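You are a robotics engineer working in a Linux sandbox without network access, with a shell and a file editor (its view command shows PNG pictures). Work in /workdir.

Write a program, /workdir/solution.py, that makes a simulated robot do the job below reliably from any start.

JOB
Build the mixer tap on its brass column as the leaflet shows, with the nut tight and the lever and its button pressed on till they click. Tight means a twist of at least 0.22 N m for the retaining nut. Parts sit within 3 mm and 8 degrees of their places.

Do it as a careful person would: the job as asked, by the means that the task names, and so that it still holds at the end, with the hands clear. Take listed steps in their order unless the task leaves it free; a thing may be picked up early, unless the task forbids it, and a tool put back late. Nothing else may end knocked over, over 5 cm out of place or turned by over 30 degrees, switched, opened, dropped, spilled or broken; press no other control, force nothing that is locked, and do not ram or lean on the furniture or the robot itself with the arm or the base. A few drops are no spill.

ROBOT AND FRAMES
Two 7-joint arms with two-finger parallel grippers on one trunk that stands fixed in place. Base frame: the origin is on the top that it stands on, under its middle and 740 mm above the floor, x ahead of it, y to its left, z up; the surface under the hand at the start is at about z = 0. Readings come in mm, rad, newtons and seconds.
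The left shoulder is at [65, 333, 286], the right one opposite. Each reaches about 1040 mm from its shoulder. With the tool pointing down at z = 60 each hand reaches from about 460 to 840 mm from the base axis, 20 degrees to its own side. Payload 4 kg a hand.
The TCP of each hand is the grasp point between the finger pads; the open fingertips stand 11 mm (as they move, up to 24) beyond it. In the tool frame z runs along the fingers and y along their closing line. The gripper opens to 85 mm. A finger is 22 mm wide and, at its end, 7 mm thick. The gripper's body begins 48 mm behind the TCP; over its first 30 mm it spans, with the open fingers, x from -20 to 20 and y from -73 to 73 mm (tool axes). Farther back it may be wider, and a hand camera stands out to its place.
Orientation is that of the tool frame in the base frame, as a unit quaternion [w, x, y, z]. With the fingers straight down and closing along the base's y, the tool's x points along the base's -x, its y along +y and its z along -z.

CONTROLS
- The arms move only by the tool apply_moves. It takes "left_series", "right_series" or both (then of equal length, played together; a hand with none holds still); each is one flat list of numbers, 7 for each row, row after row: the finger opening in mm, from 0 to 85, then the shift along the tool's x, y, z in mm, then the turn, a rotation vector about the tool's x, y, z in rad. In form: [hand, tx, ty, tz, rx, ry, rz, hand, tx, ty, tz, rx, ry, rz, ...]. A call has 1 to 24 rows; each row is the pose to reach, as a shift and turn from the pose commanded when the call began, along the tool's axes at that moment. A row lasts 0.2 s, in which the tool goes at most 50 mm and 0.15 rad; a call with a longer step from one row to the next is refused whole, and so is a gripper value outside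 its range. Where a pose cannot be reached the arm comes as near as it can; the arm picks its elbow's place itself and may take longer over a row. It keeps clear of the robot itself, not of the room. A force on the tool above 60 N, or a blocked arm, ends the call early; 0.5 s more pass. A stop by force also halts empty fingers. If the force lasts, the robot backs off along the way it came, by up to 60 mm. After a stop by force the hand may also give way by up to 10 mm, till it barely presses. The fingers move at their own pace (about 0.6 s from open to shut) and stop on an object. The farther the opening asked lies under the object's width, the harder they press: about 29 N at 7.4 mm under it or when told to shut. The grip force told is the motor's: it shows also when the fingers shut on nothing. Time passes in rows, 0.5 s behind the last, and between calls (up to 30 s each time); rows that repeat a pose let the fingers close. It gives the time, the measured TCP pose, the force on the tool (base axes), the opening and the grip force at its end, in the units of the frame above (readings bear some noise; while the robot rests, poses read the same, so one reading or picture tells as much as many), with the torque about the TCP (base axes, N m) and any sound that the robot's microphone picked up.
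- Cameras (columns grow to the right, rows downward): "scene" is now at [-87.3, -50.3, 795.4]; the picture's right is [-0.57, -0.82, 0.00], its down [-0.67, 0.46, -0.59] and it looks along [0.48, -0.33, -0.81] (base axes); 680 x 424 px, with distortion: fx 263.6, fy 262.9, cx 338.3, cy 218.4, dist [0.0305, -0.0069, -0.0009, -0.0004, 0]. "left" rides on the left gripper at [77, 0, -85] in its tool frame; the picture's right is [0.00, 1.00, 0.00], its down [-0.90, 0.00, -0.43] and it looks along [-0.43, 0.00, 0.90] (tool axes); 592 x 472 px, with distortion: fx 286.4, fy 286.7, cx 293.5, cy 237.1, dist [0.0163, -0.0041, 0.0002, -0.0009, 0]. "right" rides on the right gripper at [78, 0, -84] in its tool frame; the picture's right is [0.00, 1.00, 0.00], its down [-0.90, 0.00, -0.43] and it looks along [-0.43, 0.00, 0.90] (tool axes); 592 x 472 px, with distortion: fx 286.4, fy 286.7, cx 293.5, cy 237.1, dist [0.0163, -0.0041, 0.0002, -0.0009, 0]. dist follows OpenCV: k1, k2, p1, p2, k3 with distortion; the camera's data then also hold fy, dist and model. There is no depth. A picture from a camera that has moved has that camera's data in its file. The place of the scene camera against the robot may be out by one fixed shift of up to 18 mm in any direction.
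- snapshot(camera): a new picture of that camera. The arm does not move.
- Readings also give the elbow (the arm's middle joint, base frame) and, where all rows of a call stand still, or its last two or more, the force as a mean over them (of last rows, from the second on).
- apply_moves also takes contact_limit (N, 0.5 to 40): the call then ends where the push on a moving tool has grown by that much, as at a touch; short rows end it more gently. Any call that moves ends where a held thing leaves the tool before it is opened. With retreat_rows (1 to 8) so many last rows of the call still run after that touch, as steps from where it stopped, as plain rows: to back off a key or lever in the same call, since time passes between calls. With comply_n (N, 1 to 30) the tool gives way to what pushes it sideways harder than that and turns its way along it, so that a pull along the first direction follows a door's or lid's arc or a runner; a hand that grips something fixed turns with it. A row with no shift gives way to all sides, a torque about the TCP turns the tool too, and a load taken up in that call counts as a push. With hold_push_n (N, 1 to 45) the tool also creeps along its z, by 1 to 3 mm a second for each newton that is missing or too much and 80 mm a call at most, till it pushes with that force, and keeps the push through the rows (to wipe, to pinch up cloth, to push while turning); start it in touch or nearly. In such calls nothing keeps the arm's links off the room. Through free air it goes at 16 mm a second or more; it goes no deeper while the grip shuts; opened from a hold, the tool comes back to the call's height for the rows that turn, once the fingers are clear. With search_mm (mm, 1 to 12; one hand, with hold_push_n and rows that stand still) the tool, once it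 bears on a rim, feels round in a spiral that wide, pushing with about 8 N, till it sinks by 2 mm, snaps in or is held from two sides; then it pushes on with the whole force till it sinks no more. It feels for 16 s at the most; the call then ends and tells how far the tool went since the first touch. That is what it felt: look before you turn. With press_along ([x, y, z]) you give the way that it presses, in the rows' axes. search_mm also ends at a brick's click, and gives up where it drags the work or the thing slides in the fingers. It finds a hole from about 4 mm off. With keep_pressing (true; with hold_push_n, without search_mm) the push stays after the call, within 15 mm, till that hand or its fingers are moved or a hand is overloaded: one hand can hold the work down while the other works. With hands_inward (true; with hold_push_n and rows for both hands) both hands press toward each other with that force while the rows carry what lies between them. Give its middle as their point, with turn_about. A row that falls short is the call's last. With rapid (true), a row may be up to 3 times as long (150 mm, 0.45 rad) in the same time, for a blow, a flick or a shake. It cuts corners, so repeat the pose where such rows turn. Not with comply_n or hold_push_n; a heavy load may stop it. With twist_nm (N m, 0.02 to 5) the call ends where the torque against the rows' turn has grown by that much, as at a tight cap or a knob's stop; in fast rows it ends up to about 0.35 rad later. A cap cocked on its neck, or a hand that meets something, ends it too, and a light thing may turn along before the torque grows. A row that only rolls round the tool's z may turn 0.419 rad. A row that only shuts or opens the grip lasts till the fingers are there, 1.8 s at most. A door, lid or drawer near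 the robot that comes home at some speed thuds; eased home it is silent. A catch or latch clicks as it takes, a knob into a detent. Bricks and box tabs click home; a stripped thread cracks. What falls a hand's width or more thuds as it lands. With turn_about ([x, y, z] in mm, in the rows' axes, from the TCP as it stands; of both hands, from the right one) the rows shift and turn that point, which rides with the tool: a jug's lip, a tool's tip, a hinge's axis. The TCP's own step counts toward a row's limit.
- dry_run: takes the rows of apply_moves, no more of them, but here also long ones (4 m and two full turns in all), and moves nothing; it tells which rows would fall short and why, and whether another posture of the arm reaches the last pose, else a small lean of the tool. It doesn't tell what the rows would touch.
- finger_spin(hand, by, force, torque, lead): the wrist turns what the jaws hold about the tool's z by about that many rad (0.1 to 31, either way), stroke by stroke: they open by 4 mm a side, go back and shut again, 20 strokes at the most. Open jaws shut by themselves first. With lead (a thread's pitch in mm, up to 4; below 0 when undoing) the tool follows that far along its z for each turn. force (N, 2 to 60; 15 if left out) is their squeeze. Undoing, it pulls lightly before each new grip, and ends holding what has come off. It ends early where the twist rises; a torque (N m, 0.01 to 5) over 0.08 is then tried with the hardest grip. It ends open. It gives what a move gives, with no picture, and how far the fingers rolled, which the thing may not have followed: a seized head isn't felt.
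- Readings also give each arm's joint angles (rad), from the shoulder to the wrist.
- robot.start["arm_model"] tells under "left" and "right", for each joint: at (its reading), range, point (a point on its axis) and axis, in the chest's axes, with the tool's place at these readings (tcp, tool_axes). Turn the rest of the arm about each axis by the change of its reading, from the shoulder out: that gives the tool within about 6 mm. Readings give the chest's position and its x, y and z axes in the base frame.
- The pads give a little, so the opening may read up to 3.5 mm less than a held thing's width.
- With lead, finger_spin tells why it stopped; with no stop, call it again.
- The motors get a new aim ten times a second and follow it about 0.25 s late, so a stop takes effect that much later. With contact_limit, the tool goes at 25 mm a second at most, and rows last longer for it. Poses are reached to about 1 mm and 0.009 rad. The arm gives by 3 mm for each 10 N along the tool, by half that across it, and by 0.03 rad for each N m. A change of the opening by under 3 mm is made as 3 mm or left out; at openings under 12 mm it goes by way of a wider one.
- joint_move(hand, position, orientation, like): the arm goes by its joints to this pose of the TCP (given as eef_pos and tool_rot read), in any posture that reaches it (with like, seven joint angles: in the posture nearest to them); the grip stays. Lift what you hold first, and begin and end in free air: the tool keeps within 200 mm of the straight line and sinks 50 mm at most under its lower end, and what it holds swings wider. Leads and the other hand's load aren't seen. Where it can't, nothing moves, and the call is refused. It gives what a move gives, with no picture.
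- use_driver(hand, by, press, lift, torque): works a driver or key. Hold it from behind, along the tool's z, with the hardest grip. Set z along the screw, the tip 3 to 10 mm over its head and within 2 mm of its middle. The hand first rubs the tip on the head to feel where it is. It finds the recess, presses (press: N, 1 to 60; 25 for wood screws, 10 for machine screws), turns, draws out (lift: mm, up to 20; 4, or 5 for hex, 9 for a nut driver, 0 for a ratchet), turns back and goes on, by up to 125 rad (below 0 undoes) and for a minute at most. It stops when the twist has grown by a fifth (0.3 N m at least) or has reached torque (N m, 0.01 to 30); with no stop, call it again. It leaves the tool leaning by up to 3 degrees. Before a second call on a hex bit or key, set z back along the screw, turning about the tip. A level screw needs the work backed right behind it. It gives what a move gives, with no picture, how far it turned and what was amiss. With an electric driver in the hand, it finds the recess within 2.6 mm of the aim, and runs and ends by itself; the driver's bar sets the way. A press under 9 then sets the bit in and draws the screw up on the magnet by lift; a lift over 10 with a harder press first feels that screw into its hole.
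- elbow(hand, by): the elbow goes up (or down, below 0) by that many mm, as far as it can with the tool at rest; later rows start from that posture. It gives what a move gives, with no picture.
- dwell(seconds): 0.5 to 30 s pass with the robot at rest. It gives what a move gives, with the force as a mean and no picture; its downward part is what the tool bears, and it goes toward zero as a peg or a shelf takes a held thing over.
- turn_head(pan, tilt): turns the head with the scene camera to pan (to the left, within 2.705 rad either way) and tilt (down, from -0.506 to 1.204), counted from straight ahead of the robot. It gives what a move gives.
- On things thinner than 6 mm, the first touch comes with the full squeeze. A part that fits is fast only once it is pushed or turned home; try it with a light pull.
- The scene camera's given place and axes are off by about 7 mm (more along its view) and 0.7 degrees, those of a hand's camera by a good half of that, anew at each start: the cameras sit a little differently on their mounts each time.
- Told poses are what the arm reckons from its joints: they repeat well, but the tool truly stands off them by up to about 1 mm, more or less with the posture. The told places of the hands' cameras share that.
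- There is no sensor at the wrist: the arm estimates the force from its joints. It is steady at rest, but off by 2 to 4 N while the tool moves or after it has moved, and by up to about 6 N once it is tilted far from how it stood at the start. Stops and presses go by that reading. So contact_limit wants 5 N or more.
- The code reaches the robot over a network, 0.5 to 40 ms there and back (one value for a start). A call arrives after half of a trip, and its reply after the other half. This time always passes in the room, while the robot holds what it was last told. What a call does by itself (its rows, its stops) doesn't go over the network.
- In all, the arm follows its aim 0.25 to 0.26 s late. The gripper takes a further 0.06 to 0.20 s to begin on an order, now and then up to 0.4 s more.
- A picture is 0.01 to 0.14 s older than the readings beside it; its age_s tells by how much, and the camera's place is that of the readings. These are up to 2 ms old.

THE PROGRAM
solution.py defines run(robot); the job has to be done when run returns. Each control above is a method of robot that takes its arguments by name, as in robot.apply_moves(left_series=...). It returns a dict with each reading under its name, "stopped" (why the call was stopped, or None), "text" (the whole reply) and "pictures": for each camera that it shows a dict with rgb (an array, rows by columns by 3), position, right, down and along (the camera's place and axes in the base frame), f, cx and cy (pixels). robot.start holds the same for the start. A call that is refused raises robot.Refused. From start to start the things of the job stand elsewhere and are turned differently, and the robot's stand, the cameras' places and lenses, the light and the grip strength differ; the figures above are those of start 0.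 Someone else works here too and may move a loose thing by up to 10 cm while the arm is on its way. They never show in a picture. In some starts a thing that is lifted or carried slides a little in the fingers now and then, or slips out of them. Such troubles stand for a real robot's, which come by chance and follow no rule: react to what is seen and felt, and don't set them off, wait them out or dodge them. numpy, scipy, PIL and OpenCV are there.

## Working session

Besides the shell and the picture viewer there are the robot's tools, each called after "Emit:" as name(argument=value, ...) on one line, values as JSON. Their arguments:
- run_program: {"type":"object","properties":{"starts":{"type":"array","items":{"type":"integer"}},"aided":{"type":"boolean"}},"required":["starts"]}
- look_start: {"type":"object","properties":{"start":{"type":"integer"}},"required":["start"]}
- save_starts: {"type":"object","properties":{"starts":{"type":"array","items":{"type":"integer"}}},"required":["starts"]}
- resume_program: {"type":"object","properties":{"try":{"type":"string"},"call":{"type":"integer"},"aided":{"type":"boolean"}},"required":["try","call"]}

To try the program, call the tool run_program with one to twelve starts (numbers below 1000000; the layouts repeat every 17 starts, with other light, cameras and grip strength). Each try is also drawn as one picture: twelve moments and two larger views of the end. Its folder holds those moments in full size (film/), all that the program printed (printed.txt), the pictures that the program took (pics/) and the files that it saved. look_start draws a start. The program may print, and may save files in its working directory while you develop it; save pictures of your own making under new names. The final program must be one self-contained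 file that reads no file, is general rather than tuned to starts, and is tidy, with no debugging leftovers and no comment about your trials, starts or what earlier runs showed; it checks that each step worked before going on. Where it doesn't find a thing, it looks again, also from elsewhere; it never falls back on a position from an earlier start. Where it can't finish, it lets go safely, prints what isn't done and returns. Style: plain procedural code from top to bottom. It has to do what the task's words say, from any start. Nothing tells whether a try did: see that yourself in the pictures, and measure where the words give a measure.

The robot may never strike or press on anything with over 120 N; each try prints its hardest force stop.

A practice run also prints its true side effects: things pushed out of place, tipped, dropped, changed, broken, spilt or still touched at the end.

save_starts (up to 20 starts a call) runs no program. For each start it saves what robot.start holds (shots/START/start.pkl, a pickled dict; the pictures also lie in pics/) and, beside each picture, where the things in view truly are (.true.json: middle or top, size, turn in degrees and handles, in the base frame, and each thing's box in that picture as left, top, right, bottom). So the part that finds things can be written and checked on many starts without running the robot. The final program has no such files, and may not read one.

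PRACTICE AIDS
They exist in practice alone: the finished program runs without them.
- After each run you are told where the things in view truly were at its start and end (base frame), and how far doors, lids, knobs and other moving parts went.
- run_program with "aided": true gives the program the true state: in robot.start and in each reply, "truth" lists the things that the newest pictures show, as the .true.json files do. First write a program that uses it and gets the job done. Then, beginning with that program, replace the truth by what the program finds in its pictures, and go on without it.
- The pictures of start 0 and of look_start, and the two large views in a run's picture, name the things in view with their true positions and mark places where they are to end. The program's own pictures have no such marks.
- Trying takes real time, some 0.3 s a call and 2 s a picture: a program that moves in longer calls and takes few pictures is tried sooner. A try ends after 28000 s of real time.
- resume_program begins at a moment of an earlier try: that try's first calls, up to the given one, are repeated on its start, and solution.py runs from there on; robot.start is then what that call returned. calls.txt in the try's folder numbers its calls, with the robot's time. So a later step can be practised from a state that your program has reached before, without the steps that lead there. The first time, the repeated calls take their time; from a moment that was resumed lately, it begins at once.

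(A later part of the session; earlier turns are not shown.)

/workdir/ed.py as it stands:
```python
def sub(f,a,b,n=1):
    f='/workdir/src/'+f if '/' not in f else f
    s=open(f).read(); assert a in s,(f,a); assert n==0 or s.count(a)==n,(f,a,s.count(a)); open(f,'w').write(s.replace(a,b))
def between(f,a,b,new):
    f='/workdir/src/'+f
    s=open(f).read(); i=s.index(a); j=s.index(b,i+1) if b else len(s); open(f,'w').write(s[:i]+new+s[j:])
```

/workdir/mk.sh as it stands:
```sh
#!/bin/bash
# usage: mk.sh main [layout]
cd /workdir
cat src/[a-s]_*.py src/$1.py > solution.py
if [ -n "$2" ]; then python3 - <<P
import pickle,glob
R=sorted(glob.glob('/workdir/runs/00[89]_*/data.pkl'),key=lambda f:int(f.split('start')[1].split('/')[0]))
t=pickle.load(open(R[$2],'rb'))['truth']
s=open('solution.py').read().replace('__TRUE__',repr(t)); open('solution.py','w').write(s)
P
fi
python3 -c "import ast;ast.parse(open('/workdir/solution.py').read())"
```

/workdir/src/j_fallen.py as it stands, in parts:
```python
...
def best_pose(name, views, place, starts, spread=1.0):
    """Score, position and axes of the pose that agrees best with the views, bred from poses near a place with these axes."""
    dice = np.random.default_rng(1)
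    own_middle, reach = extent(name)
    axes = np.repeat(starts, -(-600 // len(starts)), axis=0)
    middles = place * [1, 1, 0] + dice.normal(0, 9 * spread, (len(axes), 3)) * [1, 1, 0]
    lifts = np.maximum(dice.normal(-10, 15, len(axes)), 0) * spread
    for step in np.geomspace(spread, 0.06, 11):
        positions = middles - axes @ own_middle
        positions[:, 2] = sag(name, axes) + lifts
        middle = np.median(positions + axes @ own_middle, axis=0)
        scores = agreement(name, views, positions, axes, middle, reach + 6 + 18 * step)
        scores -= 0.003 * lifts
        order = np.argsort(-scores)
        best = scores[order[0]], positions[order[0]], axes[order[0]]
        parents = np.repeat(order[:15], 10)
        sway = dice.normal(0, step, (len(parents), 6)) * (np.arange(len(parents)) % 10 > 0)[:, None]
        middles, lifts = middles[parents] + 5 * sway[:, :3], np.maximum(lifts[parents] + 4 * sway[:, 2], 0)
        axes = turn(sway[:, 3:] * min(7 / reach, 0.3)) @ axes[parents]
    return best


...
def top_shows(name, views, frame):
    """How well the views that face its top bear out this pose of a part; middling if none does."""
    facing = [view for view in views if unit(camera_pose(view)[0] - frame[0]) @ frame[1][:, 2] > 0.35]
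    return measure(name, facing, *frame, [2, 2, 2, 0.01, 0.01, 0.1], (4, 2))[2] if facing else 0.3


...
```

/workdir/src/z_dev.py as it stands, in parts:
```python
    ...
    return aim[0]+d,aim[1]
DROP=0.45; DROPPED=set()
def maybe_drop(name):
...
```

Emit:
run_program(starts=[300,301,302,303], aided=true)

```text
start 300: the program ran to its end; ended at 948 s after 537 calls; force stops 0; side effects: mixer rose on the floor; picture: runs/039_start300/film.png
truly, at the start (base frame, mm): foot ring middle [40.0, 201.0, 6.0], turned 50.0 degrees; glide ring middle [223.0, 342.0, 4.0], turned -113.0 degrees; swivel spout middle [256.0, 472.0, 28.0], turned 119.0 degrees; glide ring middle [106.0, 5.0, 4.0], turned 67.0 degrees; mixer cartridge middle [284.0, 222.0, 35.0], turned 72.0 degrees; cover dome middle [298.0, -397.0, 22.0], turned -87.0 degrees; retaining nut middle [275.0, 13.0, 15.0], turned 58.0 degrees; tap lever middle [401.0, -132.0, 17.0], turned 151.0 degrees; cover button middle [309.0, -195.0, 8.0], turned 25.0 degrees; leaflet middle [599.0, 145.0, 133.0], turned -86.0 degrees; spout rest middle [395.0, 337.0, 23.0], turned 0.0 degrees
truly, at the end (base frame, mm): foot ring middle [-1135.0, 1479.0, -734.0], turned 57.0 degrees; glide ring middle [223.0, 342.0, 4.0], turned -113.0 degrees; swivel spout middle [256.0, 472.0, 28.0], turned 119.0 degrees; glide ring middle [106.0, 5.0, 4.0], turned 67.0 degrees; mixer cartridge middle [284.0, 222.0, 35.0], turned 72.0 degrees; limiter ring middle [167.0, 423.0, 5.0], turned 58.0 degrees; cover dome middle [298.0, -397.0, 22.0], turned -87.0 degrees; retaining nut middle [275.0, 13.0, 15.0], turned 58.0 degrees; tap lever middle [401.0, -132.0, 17.0], turned 151.0 degrees; cover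 button middle [309.0, -195.0, 8.0], turned 25.0 degrees; spout rest middle [395.0, 337.0, 23.0], turned 0.0 degrees; leaflet middle [599.0, 145.0, 133.0], turned -86.0 degrees; filter cartridge middle [285.0, 635.0, 48.0], turned 25.0 degrees
Trying again, since that ring is not the foot ring. | Trying again, since it was dropped on purpose. | Giving up, since the foot ring was not found. | Not done: foot ring, glide ring, spout, glide ring, cartridge, nut, li

start 301: the program ran to its end; ended at 1711 s after 888 calls; force stops 0; side effects: none; picture: runs/039_start301/film.png
truly, at the start (base frame, mm): foot ring middle [256.0, 257.0, 6.0], turned -140.0 degrees; glide ring middle [215.0, 409.0, 4.0], turned 38.0 degrees; swivel spout middle [237.0, 33.0, 28.0], turned -51.0 degrees; glide ring middle [176.0, -172.0, 4.0], turned 1.0 degrees; mixer cartridge middle [423.0, -273.0, 35.0], turned -109.0 degrees; limiter ring middle [145.0, 199.0, 5.0], turned 63.0 degrees; cover dome middle [378.0, -183.0, 22.0], turned 155.0 degrees; retaining nut middle [309.0, -475.0, 15.0], turned -6.0 degrees; tap lever middle [315.0, -301.0, 17.0], turned 29.0 degrees; cover button middle [142.0, -256.0, 8.0], turned -163.0 degrees; leaflet middle [608.0, -64.0, 133.0], turned -88.0 degrees; spout rest middle [395.0, 238.0, 23.0], turned 0.0 degrees
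truly, at the end (base frame, mm): foot ring middle [385.0, -34.0, 26.0], turned -54.0 degrees; glide ring middle [386.0, -35.0, 36.0], turned 19.0 degrees; swivel spout middle [311.0, -34.0, 78.0], turned -91.0 degrees; glide ring middle [385.0, -35.0, 87.0], turned 21.0 degrees; limiter ring middle [386.0, -35.0, 126.0], turned 41.0 degrees; cover dome middle [386.0, -35.0, 112.0], turned 178.0 degrees; tap lever middle [349.0, -35.0, 153.0], turned -90.0 degrees; cover button middle [385.0, -35.0, 167.0], turned 107.0 degrees; spout rest middle [395.0, 238.0, 23.0], turned 0.0 degrees; filter cartridge middle [285.0, 535.0, 48.0], turned 25.0 degrees; filter cartridge middle [355.0, 605.0, 48.0], turned 50.0 degrees; leaflet middle [608.0, -64.0, 133.0], turned -88.0 degrees; filter cartridge middle [255.0, 625.0, 48.0], turned 0.0 degrees
Trying again, since it was dropped on purpose. | Trying again, since it was dropped on purpose. | Trying again, since the fingers did not close on the nut as they shoul | The tap is built.

start 302: the program ran to its end; ended at 1569 s after 842 calls; force stops 0; side effects: none; picture: runs/039_start302/film.png
truly, at the start (base frame, mm): foot ring middle [239.0, -397.0, 6.0], turned -170.0 degrees; glide ring middle [280.0, 29.0, 4.0], turned 129.0 degrees; swivel spout middle [235.0, -156.0, 28.0], turned -87.0 degrees; glide ring middle [265.0, -487.0, 4.0], turned -180.0 degrees; mixer cartridge middle [309.0, -303.0, 35.0], turned -43.0 degrees; limiter ring middle [240.0, -269.0, 5.0], turned 11.0 degrees; cover dome middle [449.0, -644.0, 22.0], turned 122.0 degrees; retaining nut middle [180.0, -614.0, 15.0], turned -126.0 degrees; tap lever middle [481.0, -417.0, 17.0], turned -3.0 degrees; cover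 button middle [275.0, -585.0, 8.0], turned 53.0 degrees; spout rest middle [395.0, -163.0, 23.0], turned 0.0 degrees; filter cartridge middle [285.0, 135.0, 48.0], turned 25.0 degrees; filter cartridge middle [355.0, 205.0, 48.0], turned 50.0 degrees
truly, at the end (base frame, mm): foot ring middle [385.0, -435.0, 26.0], turned -161.0 degrees; glide ring middle [386.0, -435.0, 36.0], turned 63.0 degrees; swivel spout middle [311.0, -436.0, 78.0], turned -89.0 degrees; glide ring middle [385.0, -435.0, 87.0], turned -178.0 degrees; mixer cartridge middle [384.0, -435.0, 117.0], turned -90.0 degrees; cover dome middle [385.0, -436.0, 112.0], turned 145.0 degrees; tap lever middle [349.0, -435.0, 153.0], turned -90.0 degrees; cover button middle [385.0, -435.0, 166.0], turned 76.0 degrees; filter housing middle [395.0, 397.0, 93.0], turned -90.0 degrees; stained cartridge middle [395.0, 397.0, 82.0], turned -10.0 degrees; filter housing middle [395.0, 492.0, 93.0], turned -90.0 degrees; stained cartridge middle [395.0, 492.0, 82.0], turned -10.0 degrees; filter cartridge middle [355.0, 205.0, 48.0], turned 50.0 degrees; filter cartridge middle [255.0, 225.0, 48.0], turned 0.0 degrees; filter housing middle [395.0, 587.0, 93.0], turned -90.0 degrees; filter base middle [395.0, 465.0, 85.0], turned -90.0 degrees
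Trying again, since it was dropped on purpose. | Trying again, since it was dropped on purpose. | Trying again, since no hand can take the lever where it has fallen. | The tap is built.

start 303: the program ran to its end; ended at 1888 s after 930 calls; force stops 0; side effects: none; picture: runs/039_start303/film.png
truly, at the start (base frame, mm): foot ring middle [154.0, -558.0, 6.0], turned -124.0 degrees; glide ring middle [161.0, -251.0, 4.0], turned 88.0 degrees; swivel spout middle [330.0, -172.0, 32.0], turned 32.0 degrees; mixer cartridge middle [321.0, -427.0, 35.0], turned 99.0 degrees; limiter ring middle [236.0, -524.0, 5.0], turned -4.0 degrees; cover dome middle [189.0, -732.0, 22.0], turned 156.0 degrees; retaining nut middle [304.0, -776.0, 15.0], turned 7.0 degrees; tap lever middle [445.0, -780.0, 17.0], turned 3.0 degrees; cover button middle [300.0, -695.0, 8.0], turned 60.0 degrees; filter cartridge middle [355.0, 105.0, 48.0], turned 50.0 degrees; filter cartridge middle [285.0, 35.0, 48.0], turned 25.0 degrees; filter housing middle [395.0, 297.0, 93.0], turned -90.0 degrees; filter cartridge middle [255.0, 125.0, 48.0], turned 0.0 degrees; stained cartridge middle [395.0, 297.0, 82.0], turned -10.0 degrees
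truly, at the end (base frame, mm): foot ring middle [385.0, -535.0, 26.0], turned -65.0 degrees; glide ring middle [385.0, -535.0, 36.0], turned 44.0 degrees; swivel spout middle [312.0, -535.0, 78.0], turned -90.0 degrees; glide ring middle [386.0, -535.0, 87.0], turned -65.0 degrees; mixer cartridge middle [383.0, -535.0, 117.0], turned -88.0 degrees; limiter ring middle [240.0, -626.0, 5.0], turned -2.0 degrees; cover dome middle [189.0, -732.0, 22.0], turned 156.0 degrees; retaining nut middle [301.0, -145.0, 15.0], turned -60.0 degrees; tap lever middle [445.0, -780.0, 17.0], turned 3.0 degrees; cover button middle [309.0, -387.0, 9.0], turned 61.0 degrees; filter housing middle [395.0, 297.0, 93.0], turned -90.0 degrees; filter housing middle [395.0, 392.0, 93.0], turned -90.0 degrees; stained cartridge middle [395.0, 297.0, 82.0], turned -10.0 degrees; stained cartridge middle [395.0, 392.0, 82.0], turned -10.0 degrees; filter base middle [395.0, 365.0, 85.0], turned -90.0 degrees; spout rest middle [378.0, -277.0, 23.0], turned -27.0 degrees
Trying again, since the nut does not go on. | Trying again, since the nut does not go on. | Giving up, since the nut does not go on. | Not done: nut, limiter ring, dome, lever, button.
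```

```bash
cd /workdir; for s in 300 301 302; do echo "=== $s"; grep -v "^  STOP\|^  T hold\|^  T lying\|footness\| hover \|^ lowered\|^ shut\|^ plan\|^ spin\|hub \|lag " runs/039_start$s/log.txt | cut -c1-170 | head -120; done
```

```text
=== 300
plate 3.0 [385.  70.  20.]
cal left 7 [385.1  64.6   0. ] 0.94 [-2.7 -0.4  0.6]
untwist left [ 1.1  0.1  1.2  1.8 -0.1  1.4  0.1]
cal right 7 [384.9  65.    0. ] 0.96 [-5.5 -0.7 -1. ]
== foot ring call 111 t 176.0 q3 1.199
 inspect foot ring [108.   5.   0.] ['0.63 [106.   5.]']
Trying again, since that ring is not the foot ring.
 inspect foot ring [224. 346.   0.] ['0.58 [223. 342.]']
Trying again, since that ring is not the foot ring.
untwist left [-1.   0.2 -1.1  1.7  0.2  1.4 -0.2]
 inspect foot ring [ 40. 202.   0.] ['0.48 [ 40. 202.]']
DROP foot ring tilt 0.98 [  8. 196. 119.] call 145
  HEARD 146 thud, thud
Trying again, since it was dropped on purpose.
  HEARD 147 thud
untwist left [-0.9  0.1 -1.   1.7  0.1  1.4 -0.1]
 study foot ring [107.   3.   6.] 43
  T near [-1135.0, 1479.0, -734.0] 0 57.0
 standing foot ring [106.   5.  -0.] 0.25
 standing glide ring [106.   5.  -0.] 0.89
 study foot ring [222. 344.   6.] 47
  T near [-1135.0, 1479.0, -734.0] 0 57.0
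 standing foot ring [224. 342.  -0.] 0.25
 standing glide ring [223. 342.  -0.] 0.86
 known [(0.38, array([ 290., -396.])), (0.19, array([273.,  11.])), (0.17, array([179., 431.])), (0.13, array([188., 425.]))]
 study foot ring [ 290. -396.    6.] 51
  T near [-1135.0, 1479.0, -734.0] 0 57.0
 standing foot ring [ 300. -394.   -0.] 0.13
 standing glide ring [ 299. -396.   -0.] 0.17
 standing spout [ 305. -399.    1.] 0.16
 standing spout [ 296. -377.   24.] 0.05
 standing dome [ 298. -397.   -0.] 0.85
 known [(0.19, array([273.,  11.])), (0.17, array([ 258., -398.])), (0.17, array([179., 431.])), (0.13, array([188., 425.]))]
 study foot ring [273.  11.   6.] 55
  T near [-1135.0, 1479.0, -734.0] 0 57.0
 standing foot ring [276.  12.   0.] 0.1
 standing glide ring [276.  12.   0.] 0.13
 standing spout [267.  -3.  24.] 0.07
 standing dome [278.  15.  -0.] 0.04
 standing lever [280.   7.   0.] 0.12
 standing lever [271.  19.   0.] 0.09
 poses [(0.15, 0.7), (0.13, 1.6), (0.15, 2.4)]
 known [(0.17, array([ 258., -398.])), (0.17, array([179., 431.])), (0.13, array([188., 425.]))]
 study foot ring [ 258. -398.    6.] 59
  T near [-1135.0, 1479.0, -734.0] 0 57.0
 standing spout [ 294. -406.    5.] 0.1
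 standing spout [ 311. -385.   28.] 0.07
 standing dome [ 298. -397.    0.] 0.83
untwist left [-1.   0.1 -1.1  1.7  0.1  1.4 -0.1]
untwist right [-1.1  0.3 -1.5  1.7  0.3  1.4 -0.4]
untwist right [-1.   0.2 -1.2  1.7  0.2  1.4 -0.2]
 study foot ring [106.   4.   6.] 75
  T near [-1135.0, 1479.0, -734.0] 0 57.0
 standing foot ring [106.   6.  -0.] 0.27
 standing glide ring [106.   5.  -0.] 0.9
 study foot ring [223. 344.   6.] 79
  T near [-1135.0, 1479.0, -734.0] 0 57.0
 standing foot ring [224. 342.  -0.] 0.25
 standing glide ring [223. 342.  -0.] 0.86
 known [(0.33, array([ 291., -410.])), (0.28, array([ 276., -391.])), (0.28, array([ 295., -397.])), (0.27, array([388., 349.])), (0.19, array([183., 435.]))]
 study foot ring [ 291. -410.    6.] 83
  T near [-1135.0, 1479.0, -734.0] 0 57.0
 standing foot ring [ 300. -395.   -0.] 0.15
 standing glide ring [ 299. -394.   -0.] 0.11
 standing spout [ 294. -390.    4.] 0.15
 standing spout [ 300. -378.   25.] 0.06
 standing dome [ 298. -397.   -0.] 0.88
 known [(0.28, array([ 276., -391.])), (0.27, array([388., 349.])), (0.22, array([ 311., -388.])), (0.19, array([183., 435.])), (0.15, array([ 258., -395.]))]
 study foot ring [ 276. -391.    6.] 87
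  T near [-1135.0, 1479.0, -734.0] 0 57.0
 standing foot ring [ 300. -395.   -0.] 0.11
 standing glide ring [ 302. -397.   -0.] 0.19
 standing spout [ 290. -399.    8.] 0.12
 standing spout [ 297. -376.   24.] 0.05
 standing dome [ 298. -397.   -0.] 0.8
 known [(0.27, array([388., 349.])), (0.23, array([ 303., -385.])), (0.22, array([ 311., -388.])), (0.19, array([183., 435.]))]
 study foot ring [388. 349.   6.] 91
  T near [-1135.0, 1479.0, -734.0] 0 57.0
 standing spout [361. 422.  24.] 0.06
 standing lever [392. 416.   0.] 0.06
 poses [(0.1, 0.1), (0.09, 1.6), (0.1, 3.0)]
untwist left [-1.1  0.5 -1.6  1.7  0.5  1.5 -0.5]
 study foot ring [107.   4.   6.] 105
  T near [-1135.0, 1479.0, -734.0] 0 57.0
 standing foot ring [106.   6.  -0.] 0.32
 standing glide ring [106.   5.   0.] 0.87
untwist left [-1.1  0.3 -1.5  1.7  0.3  1.4 -0.4]
 study foot ring [225. 344.   6.] 109
  T near [-1135.0, 1479.0, -734.0] 0 57.0
 standing foot ring [224. 342.  -0.] 0.25
 standing glide ring [223. 342.  -0.] 0.88
 known [(0.39, array([ 293., -405.])), (0.17, array([192., 408.])), (0.12, array([178., 435.])), (0.11, array([170., 450.]))]
 study foot ring [ 293. -405.    6.] 113
  T near [-1135.0, 1479.0, -734.0] 0 57.0
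 standing foot ring [ 300. -394.   -0.] 0.12
 standing glide ring [ 299. -395.   -0.] 0.15
 standing spout [ 305. -398.    1.] 0.16
 standing spout [ 298. -378.   25.] 0.06
 standing dome [ 298. -397.   -0.] 0.84
 known [(0.26, array([ 308., -386.])), (0.19, array([ 257., -396.])), (0.17, array([192., 408.])), (0.12, array([178., 435.])), (0.11, array([170., 450.]))]
 study foot ring [ 308. -386.    6.] 117
  T near [-1135.0, 1479.0, -734.0] 0 57.0
 standing foot ring [ 295. -396.   -0.] 0.1
 standing glide ring [ 295. -399.   -0.] 0.11
 standing spout [ 302. -403.    1.] 0.2
 standing spout [ 297. -418.   23.] 0.05
 standing dome [ 298. -397.   -0.] 0.83
 known [(0.42, array([ 297., -427.])), (0.19, array([ 257., -396.])), (0.17, array([192., 408.])), (0.17, array([ 255., -399.])), (0.12, array([178., 435.])), (0.11, arra
 study foot ring [ 297. -427.    6.] 121
  T near [-1135.0, 1479.0, -734.0] 0 57.0
 standing foot ring [ 299. -393.    0.] 0.13
 standing glide ring [ 298. -390.   -0.] 0.15
 standing spout [ 295. -389.    1.] 0.23
 standing spout [ 314. -384.   25.] 0.06
 standing dome [ 298. -397.   -0.] 0.88
Giving up, since the foot ring was not found.
Not done: foot ring, glide ring, spout, glide ring, cartridge, nut, limiter ring, dome, lever, button.
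calls 537 pics 125 q3 1.836 t 948.4 real 910 cpu 111 MB 375
=== 301
plate 3.0 [387.5 -42.5  20. ]
cal left 7 [384.5 -35.1   0. ] 0.98 [-2.7  1.9  9.3]
cal right 7 [385.6 -36.    0. ] 0.96 [-1.2 -2.7 -2.3]
untwist right [-1.   0.2 -1.2  1.7  0.2  1.4 -0.2]
untwist left [ 2.  -0.1  1.9  1.8  0.1  1.4 -0.1]
== foot ring call 105 t 165.6 q3 1.925
 inspect foot ring [256. 257.  -0.] ['0.84 [256. 257.]']
  SLID 125 apply_moves [ 0.9 -0.5 -1.5] tilt 0 z [107.0, 119.0] w 57.4
== glide ring call 131 t 215.4 q3 0.895
 inspect glide ring [215. 410.   0.] ['0.89 [215. 409.]']
DROP glide ring tilt 0.46 [219. 413. 113.] call 144
Trying again, since it was dropped on purpose.
 study glide ring [220. 414.   4.] 40
  T near [221.0, 414.0, 4.0] 0 42.0
 standing glide ring [220. 414.  -0.] 0.9
== spout call 215 t 366.9 q3 1.271
 room []
 study spout [237.  32.  31.] 46
  T near [237.0, 33.0, 28.0] 13 -51.0
 standing spout [298.  82.   6.] 0.56
DROP spout tilt 0.17 [298.  50.  85.] call 240
Trying again, since it was dropped on purpose.
 study spout [229.  20.  23.] 60
  T near [232.0, 18.0, 20.0] 90 -122.0
 standing spout [304.  58.  28.] 0.47
 study spout [ 330. -368.   32.] 65
  T near [322.0, -382.0, 28.0] 13 -127.0
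 standing spout [ 384. -428.    6.] 0.59
  feel [ -0.9   0.8 -41.5] stopped in row 4 (right hand): it sank and bears again, or is held from two sides; the com
 felt -1.5
 spout yaw -0.7 0.93 [-91.0]
== glide ring call 360 t 642.8 q3 1.14
joint move right [ 171. -162.  136.]
 study glide ring [ 175. -172.    4.] 75
  T near [176.0, -172.0, 4.0] 0 1.0
 standing glide ring [ 176. -172.    0.] 0.73
DROP glide ring tilt 0.26 [ 194. -157.  113.] call 392
  HEARD 393 thud
Trying again, since it was dropped on purpose.
untwist right [ 1.3  0.1  1.5  1.8 -0.1  1.4  0.2]
 study glide ring [ 202. -141.    4.] 89
  T near [202.0, -142.0, 4.0] 0 -1.0
 standing glide ring [ 201. -142.    0.] 0.9
== cartridge call 465 t 824.2 q3 1.484
 study cartridge [ 423. -274.   35.] 95
  T near [423.0, -273.0, 35.0] 0 -109.0
 standing cartridge [ 424. -275.    0.] 0.66
DROP cartridge tilt 0.56 [ 459. -328.  114.] call 488
  HEARD 489 thud
Trying again, since it was dropped on purpose.
 study cartridge [ 464. -348.   35.] 109
  T near [463.0, -346.0, 35.0] 0 -122.0
 standing cartridge [ 465. -348.    0.] 0.71
== nut call 557 t 978.1 q3 0.819
 study nut [ 308. -476.   15.] 115
  T near [309.0, -475.0, 15.0] 0 -6.0
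 standing nut [ 308. -476.    0.] 0.82
DROP nut tilt 0.8 [ 284. -497.  105.] call 581
  HEARD 582 thud
Trying again, since it was dropped on purpose.
 study nut [ 231. -533.   15.] 129
  T near [232.0, -533.0, 15.0] 0 -11.0
 standing nut [ 231. -533.    0.] 0.83
Trying again, since the fingers did not close on the nut as they should.
 study nut [ 231. -533.   15.] 134
  T near [302.0, -475.0, 15.0] 0 -11.0
 poses [(0.0, 0.0), (0.0, 1.6), (0.0, 3.1)]
 study nut [ 231. -533.   15.] 138
  T near [302.0, -475.0, 15.0] 0 -11.0
 poses [(0.0, 0.0), (0.0, 1.6), (0.0, 3.1)]
joint move right [ 309. -479.  134.]
 study nut [ 301. -476.   15.] 142
  T near [302.0, -475.0, 15.0] 0 -11.0
 standing nut [ 301. -475.    0.] 0.72
== limiter ring call 722 t 1396.9 q3 0.944
 study limiter ring [146. 198.   5.] 148
  T near [145.0, 199.0, 5.0] 0 63.0
 standing limiter ring [146. 198.   0.] 0.84
right hand would fall short: row 15, 16, 17, 18, 19, 20, 21, 22, 23 (row 15: the arm would meet the other arm; short by 5.0 mm and 0.07 rad; another posture of the arm re
joint move right [146. 198. 100.]
== dome call 762 t 1471.1 q3 0.482
 study dome [ 378. -183.   21.] 154
  T near [378.0, -183.0, 22.0] 0 155.0
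 standing dome [ 378. -184.    0.] 0.79
== lever call 796 t 1536.0 q3 0.602
 study lever [ 315. -303.   19.] 160
  T near [315.0, -301.0, 17.0] 0 29.0
 standing lever [ 297. -270.    0.] 0.8
 touch -0.2 0
  HEARD 841 snap
 pressed -1.4 1
== button call 842 t 1633.8 q3 0.782
 study button [ 142. -257.    8.] 166
  T near [142.0, -256.0, 8.0] 0 -163.0
 standing button [ 142. -257.    0.] 0.82
  HEARD 879 snap
 spout yaw -0.4 0.88 [-91.0]
The tap is built.
calls 888 pics 173 q3 0.812 t 1710.9 real 1807 cpu 216 MB 481
=== 302
plate 3.0 [ 387.5 -425.    20. ]
cal right 7 [ 384.9 -435.7    0. ] 0.98 [-2.6 -3.9 11.8]
== foot ring call 71 t 101.3 q3 1.023
 inspect foot ring [ 263. -491.    0.] ['0.47 [ 264. -488.]', '0.33 [ 239. -398.]']
Trying again, since that ring is not the foot ring.
 inspect foot ring [282.  28.   0.] ['0.49 [281.  29.]']
Trying again, since that ring is not the foot ring.
 inspect foot ring [ 238. -397.    0.] ['0.65 [ 239. -397.]']
Trying again, since the right arm was stopped on its way: stopped in row 6 (right hand): the held thing left the tool; the commanded pose is now the measured one.
untwist right [-0.8  0.1 -0.9  1.7  0.1  1.4 -0.1]
 study foot ring [ 264. -490.    6.] 38
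  T near [250.0, -420.0, 6.0] 0 -172.0
 standing foot ring [ 265. -488.   -0.] 0.24
 standing glide ring [ 265. -488.   -0.] 0.99
 study foot ring [280.  30.   6.] 42
  T near [250.0, -420.0, 6.0] 0 -172.0
 standing foot ring [281.  29.  -0.] 0.23
 standing glide ring [281.  28.  -0.] 1.0
 study foot ring [ 250. -419.    6.] 46
  T near [250.0, -420.0, 6.0] 0 -172.0
 standing foot ring [ 250. -420.    0.] 0.81
DROP foot ring tilt 0.27 [ 249. -455.  105.] call 192
  HEARD 193 thud
Trying again, since it was dropped on purpose.
 study foot ring [281.  30.   6.] 62
  T near [242.0, -457.0, 6.0] 0 174.0
 standing foot ring [281.  29.  -0.] 0.23
 standing glide ring [281.  29.  -0.] 1.0
 study foot ring [ 276. -506.    6.] 66
  T near [242.0, -457.0, 6.0] 0 174.0
 standing foot ring [ 276. -504.   -0.] 0.23
 standing glide ring [ 276. -505.   -0.] 0.95
 study foot ring [ 241. -457.    6.] 70
  T near [242.0, -457.0, 6.0] 0 174.0
 standing foot ring [ 242. -457.   -0.] 0.86
== glide ring call 289 t 458.9 q3 1.344
 study glide ring [281.  28.   4.] 76
  T near [280.0, 29.0, 4.0] 0 129.0
 standing glide ring [281.  29.  -0.] 0.8
== spout call 319 t 515.0 q3 1.244
 room []
 study spout [ 237. -156.   33.] 82
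  T near [235.0, -156.0, 28.0] 13 -87.0
 standing spout [ 315. -152.    5.] 0.67
 spout yaw -0.2 0.6 [-90.0]
== glide ring call 362 t 611.5 q3 1.278
 study glide ring [ 276. -504.    4.] 91
  T near [276.0, -504.0, 4.0] 0 174.0
 standing glide ring [ 276. -504.   -0.] 0.99
DROP glide ring tilt 0.69 [ 272. -521.  106.] call 385
  HEARD 386 thud
Trying again, since it was dropped on purpose.
untwist right [-0.8  0.1 -0.9  1.7  0.1  1.4 -0.1]
 study glide ring [ 287. -476.    4.] 106
  T near [287.0, -475.0, 4.0] 0 -178.0
 standing glide ring [ 287. -476.   -0.] 0.98
== cartridge call 454 t 755.5 q3 1.37
 study cartridge [ 310. -302.   35.] 112
  T near [309.0, -303.0, 35.0] 0 -43.0
 standing cartridge [ 310. -303.    0.] 0.77
== nut call 483 t 802.5 q3 0.62
 study nut [ 179. -614.   15.] 118
  T near [180.0, -614.0, 15.0] 0 -126.0
 standing nut [ 179. -614.   -0.] 0.92
== limiter ring call 527 t 973.3 q3 0.96
 study limiter ring [ 240. -269.    5.] 124
  T near [240.0, -269.0, 5.0] 0 11.0
 standing limiter ring [ 240. -270.   -0.] 0.98
DROP limiter ring tilt 0.3 [ 260. -276.   84.] call 552
Trying again, since it was dropped on purpose.
untwist right [ 1.1  0.8  2.1  1.8 -0.7  1.8  1. ]
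 study limiter ring [ 240. -294.    5.] 139
  T near [239.0, -294.0, 5.0] 180 -102.0
 standing limiter ring [ 240. -294.   -0.] 1.0
== dome call 621 t 1133.3 q3 2.065
 study dome [ 449. -645.   21.] 145
  T near [449.0, -644.0, 22.0] 0 122.0
 standing dome [ 449. -645.   -0.] 0.83
== lever call 652 t 1191.0 q3 0.965
 study lever [ 481. -419.   19.] 151
  T near [481.0, -417.0, 17.0] 0 -3.0
 standing lever [ 483. -380.   -0.] 0.68
DROP lever tilt 0.11 [ 498. -363.   86.] call 677
Trying again, since it was dropped on purpose.
 known [(0.33, array([ 482., -372.])), (0.28, array([ 336., -479.])), (0.24, array([ 516., -377.])), (0.21, array([ 260., -504.])), (0.19, array([ 329., -504.])), (0.19, 
 study lever [ 520. -372.   19.] 166
  T near [514.0, -404.0, 16.0] 90 89.0
 standing lever [ 509. -369.    0.] 0.11
 standing spout [ 537. -376.   27.] 0.06
 poses [(0.49, 0.2), (0.46, 1.8), (0.5, 2.7)]
 turn cost inf 0
Trying again, since no hand can take the lever where it has fallen.
 known [(0.33, array([ 478., -372.])), (0.28, array([ 336., -479.])), (0.24, array([ 516., -377.])), (0.21, array([ 260., -504.])), (0.19, array([ 329., -504.])), (0.19, 
 study lever [ 516. -372.   19.] 170
  T near [514.0, -404.0, 16.0] 90 89.0
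 standing lever [ 507. -369.    0.] 0.13
 standing spout [ 536. -377.   26.] 0.05
 poses [(0.35, 0.1), (0.56, 1.6), (0.5, 3.1)]
 turn cost 26.2 92
 turn right from 1.56 to 0.67 leans 0.01 0.9 [ 290. -723.   13.]
  SLID 751 apply_moves [-1.4 -1.3 -1. ] tilt 39 z [63.0, 125.0] w 27.9
 study lever [ 249. -716.   26.] 175
  T near [258.0, -703.0, 17.0] 0 -100.0
 standing lever [ 293. -710.   -0.] 0.66
 touch -0.4 0
  HEARD 795 snap
 pressed -1.5 1
== button call 796 t 1490.3 q3 1.33
 study button [ 274. -585.    7.] 181
  T near [275.0, -585.0, 8.0] 0 53.0
 standing button [ 274. -585.   -0.] 0.91
 touch -0.2 1
  HEARD 832 snap
 pressed -1.7 2
 spout yaw 0.2 0.57 [-89.0]
The tap is built.
calls 842 pics 188 q3 1.157 t 1568.6 real 1702 cpu 234 MB 497
```

```bash
cd /workdir && cut -c1-170 runs/039_start303/log.txt | head -190
```

```text
plate 3.0 [ 410.  -542.5   20. ]
cal right 7 [ 385.3 -534.9    0. ] 0.99 [ 0.3 -3.2  1.7]
== foot ring call 70 t 103.8 q3 1.395
untwist right [-0.9  0.2 -1.1  1.7  0.1  1.4 -0.1]
 inspect foot ring [ 164. -249.    0.] ['0.46 [ 163. -249.]']
 plan right True 6.7 tilt 0.7 [ 8.  2. 23.]
 hover [ 5.5  0.2 -0. ] 0.54
 footness [-2.3 -1.6 -2.2 -3.9] -7.6
Trying again, since that ring is not the foot ring.
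 inspect foot ring [ 153. -558.    0.] ['0.85 [ 154. -558.]']
 plan right True 1.1 tilt 0.1 [-0. -0. 22.]
 hover [-0.3 -0.4  0. ] 0.98
 footness [0.9 2.9 3.1 1.3] 6.2
  T lying [-0.3  0.1  0. ] tilt 0 0 
 shut 58.1
  T hold [-0.  0.  0.] tilt 0 0 
  T hold [ 0.2 -0.3  0.9] tilt 0 0 
 lowered False 0.2
== glide ring call 101 t 156.0 q3 1.056
 inspect glide ring [ 161. -250.    0.] ['0.94 [ 161. -251.]']
 plan right True 6.1 tilt 0.6 [ 6.  0. 24.]
 hover [ 0.7 -0.1  0. ] 0.9
 footness [-2.9 -1.4 -2.4 -3.4] -7.4
  T lying [ 0.3  0.2 -0. ] tilt 0 0 
 shut 56.2
  T hold [ 0.4 -0.1 -0.1] tilt 0 0 
DROP glide ring tilt 0.45 [ 215. -246.   87.] call 114
Trying again, since it was dropped on purpose.
 study glide ring [ 220. -247.    4.] 36
  T near [219.0, -247.0, 4.0] 0 107.0
 standing glide ring [ 219. -247.   -0.] 0.93
 plan right True 2.9 tilt 0.3 [ 1.  1. 23.]
 hover [0.6 0.2 0. ] 0.95
 footness [-3.6 -1.7 -1.8 -2.8] -7.5
  T lying [ 0.4  0.2 -0.2] tilt 0 0 
 shut 56.9
  T hold [-0.  -0.4 -0.2] tilt 0 0 
  T hold [-0.1 -0.2  0.6] tilt 0 1 
 lowered False -0.2
== spout call 181 t 284.4 q3 1.223
 room [(0.99, 'limiter ring', array([ 235., -523.,    0.])), (0.96, 'limiter ring', array([ 235., -523.,    0.]))]
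 inspect limiter ring [ 235. -523.    0.] ['0.94 [ 236. -524.]']
 study limiter ring [ 236. -524.    5.] 43
  T near [236.0, -524.0, 5.0] 0 -4.0
 standing limiter ring [ 235. -524.    0.] 0.95
 plan right True 0.7 tilt 0.0 [-0.  0. 25.]
 hover [ 0.1 -0.1  0. ] 1.0
  T lying [-0.7 -0.   0. ] tilt 0 0 
 shut 33.5
  T hold [-0.6 -0.   0. ] tilt 0 0 
 room []
 study spout [ 330. -170.   29.] 57
  T near [330.0, -172.0, 32.0] 9 32.0
 standing spout [ 289. -106.    4.] 0.62
 plan right True 1.2 tilt 0.12 [59.  0. 43.]
 hover [-0.4  0.7 -0.4] 0.74
  T lying [ 0.2  0.7 -1. ] tilt 8 9 yaw -0
 shut 21.1
  T hold [-0.9 -0.1 -1.2] tilt 8 9 yaw 1
DROP spout tilt 0.23 [ 288. -126.  101.] call 279
  HEARD 280 thud
Trying again, since it was dropped on purpose.
untwist right [ 0.8  0.1  0.8  1.7 -0.   1.4  0.1]
 study spout [ 326. -189.   29.] 71
  T near [325.0, -191.0, 32.0] 9 31.0
 standing spout [ 285. -125.    3.] 0.63
 plan right True 1.2 tilt 0.13 [59.  0. 43.]
 hover [-0.4  0.4  0.5] 0.77
  T lying [-0.2 -0.4 -0.3] tilt 8 9 yaw 1
 shut 21.1
  T hold [-0.3 -0.6 -0.4] tilt 8 9 yaw 1
  hub [-0.4 -1.5] [ 0.7 -0.4] 0.51
  T hold [-1.   0.2 -3.3] tilt 1 1 yaw 0
  hub [0.2 4.9] [-4.5 -0.1] 0.54
  lag 0.2
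 lowered True -0.7
 spout yaw 0.3 0.8 [-90.0]
== glide ring call 359 t 627.9 q3 1.721
 study glide ring [ 422. -982.    4.] 80
  T near [421.0, -983.0, 4.0] 0 -86.0
 standing glide ring [ 421. -983.   -0.] 0.95
 plan right True 4.4 tilt 0.3 [-1.  1. 23.]
 hover [-0.3 -0.1  0. ] 0.99
 footness [ 0.9 -4.  -1.7 -1.6] -4.5
  T lying [0.3 0.1 0. ] tilt 0 0 
 shut 56.6
  T hold [-0.7  0.2  0. ] tilt 0 0 
  T hold [-0.5 -0.2  0.1] tilt 0 0 
 lowered True 0.6
== cartridge call 391 t 678.4 q3 0.834
 study cartridge [ 321. -428.   35.] 86
  T near [321.0, -427.0, 35.0] 0 99.0
 standing cartridge [ 319. -427.    0.] 0.75
 plan right True 1.1 tilt 0.0 [-0. -0. 73.]
 hover [ 0.1 -0.2 -0. ] 0.91
  T lying [0.2 0.2 0.1] tilt 0 0 yaw 1
 shut 9.4
  T hold [ 0.2 -0.8  0.1] tilt 0 0 yaw 0
  T hold [-0.3  0.1 -0. ] tilt 0 0 yaw 0
 lowered True -0.0
== nut call 424 t 728.0 q3 0.81
 study nut [ 304. -776.   15.] 92
  T near [304.0, -776.0, 15.0] 0 7.0
 standing nut [ 304. -776.   -0.] 0.83
 plan right True 0.2 tilt 0.0 [ 0.  0. 28.]
 hover [-0.2 -0.2  0. ] 0.96
  T lying [-0.2 -0.5 -0.1] tilt 0 0 
 shut 51.5
  T hold [-0.3 -0.6 -0.1] tilt 0 0 
DROP nut tilt 0.71 [ 311. -756.   94.] call 447
Trying again, since it was dropped on purpose.
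untwist right [-0.9  0.2 -1.1  1.7  0.1  1.4 -0.1]
 study nut [ 295. -657.   15.] 106
  T near [295.0, -656.0, 15.0] 180 67.0
 standing nut [ 294. -656.   -0.] 0.43
 poses [(0.48, 0.0), (0.3, 2.0), (0.55, 3.1)]
 plan right True 2.1 tilt 0.0 [ 0.  0. 28.]
 hover [-0.8 -0.2  0. ] 0.36
  T lying [-0.7  0.3  0.1] tilt 0 180 
 shut 50.3
  T hold [-0.5  0.1  0.1] tilt 0 180 
  T hold [-0.  -0.2 -0.3] tilt 0 180 
 lowered True 22.4
  feel [ 2.   1.3 -0.1] None
 felt 22.3
  T hold [-0.1  0.2 -0.2] tilt 1 179 
  T hold [ 0.5 -0.2  0.1] tilt 0 180 
 lowered True 22.3
  feel [-0.6  1.2 -0.1] None
 felt 22.2
  T hold [ 0.4 -0.2 -0.3] tilt 0 180 
Trying again, since the nut does not go on.
 study nut [ 300. -145.   15.] 113
  T near [300.0, -145.0, 15.0] 180 -113.0
 standing nut [ 300. -145.   -0.] 0.45
 poses [(0.5, 0.0), (0.28, 1.5), (0.57, 3.1)]
 plan right True 0.0 tilt 0.0 [-0.  0. 28.]
 hover [0.3 0.1 0. ] 0.46
  T lying [0.2 0.1 0. ] tilt 0 180 
 shut 51.5
  T hold [0.  0.2 0. ] tilt 0 180 
  T hold [ 0.2  0.1 -0.2] tilt 0 179 
 lowered True 22.5
  feel [ 0.1  0.8 -0.8] None
 felt 21.7
  T hold [-0.2  0.3 -0.8] tilt 0 179 
  T hold [-0.2 -0.4 -0.1] tilt 0 180 
 lowered True 22.0
  feel [-0.6  1.9 -0.8] None
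 felt 21.2
  T hold [ 0.  -0.3 -1.3] tilt 0 180 
Trying again, since the nut does not go on.
  SLID 572 apply_moves [ 0.5  0.8 -1.6] tilt 180 z [70.0, 101.0] w 51.1
 study nut [ 300. -145.   15.] 120
  T near [301.0, -145.0, 15.0] 180 -109.0
 standing nut [ 301. -145.    0.] 0.43
 poses [(0.49, 0.0), (0.31, 1.0), (0.56, 3.1)]
 plan right True 0.0 tilt 0.0 [ 0. -0. 28.]
 hover [0.9 0.1 0. ] 0.47
  T lying [0.3 0.  0. ] tilt 0 180 
 shut 51.5
  T hold [0.1 0.1 0. ] tilt 0 180 
  T hold [-0.  -0.6  0.2] tilt 0 180 
 lowered True 22.6
  feel [ 1.9 -0.5 -0.6] None
 felt 22.0
  T hold [ 0.  -0.5 -0.5] tilt 0 180 
  T hold [ 0.3 -0.5 -0.8] tilt 0 180 
 lowered True 22.2
  feel [ 0.7 -0.7 -0.9] None
 felt 21.3
  T hold [ 0.5 -0.2 -1.2] tilt 0 180 
Trying again, since the nut does not go on.
 study nut [ 301. -145.   15.] 127
  T near [301.0, -145.0, 15.0] 180 -93.0
 standing nut [ 301. -145.   -0.] 0.45
 poses [(0.49, 0.0), (0.3, 1.6), (0.56, 3.1)]
 plan right True 0.0 tilt 0.0 [ 0.  0. 28.]
 hover [0.4 0.7 0. ] 0.54
  T lying [-0.2 -0.2  0. ] tilt 0 180 
 shut 51.5
  T hold [-0.1 -0.3  0. ] tilt 0 180 
  T hold [ 0.4 -0.3  0.1] tilt 1 180 
 lowered True 22.3
  feel [ 0.5 -0.8 -0.5] None
 felt 21.8
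  T hold [ 0.1  0.5 -0.7] tilt 0 180 
  T hold [ 0.2  0.3 -0.8] tilt 0 180 
 lowered True 22.3
  STOP 666 apply_moves stopped in row 4 (right hand): it sank and bears again, or is held from two sides; the commanded pose is now the measure
```

```bash
cd /workdir && python3 - <<'E'
from ed import *
sub('j_fallen.py','(4, 2))[2] if facing else 0.3','(4, 2))[2] if facing else 0.55')
sub('j_fallen.py','dice.normal(0, 9 * spread, (len(axes), 3))','dice.normal(0, (6 + reach / 4) * spread, (len(axes), 3))')
E
sed -i 's/^DROP=0.45/DROP=0.0/' src/z_dev.py; ./mk.sh z_dev
```

```text
(no output)
```

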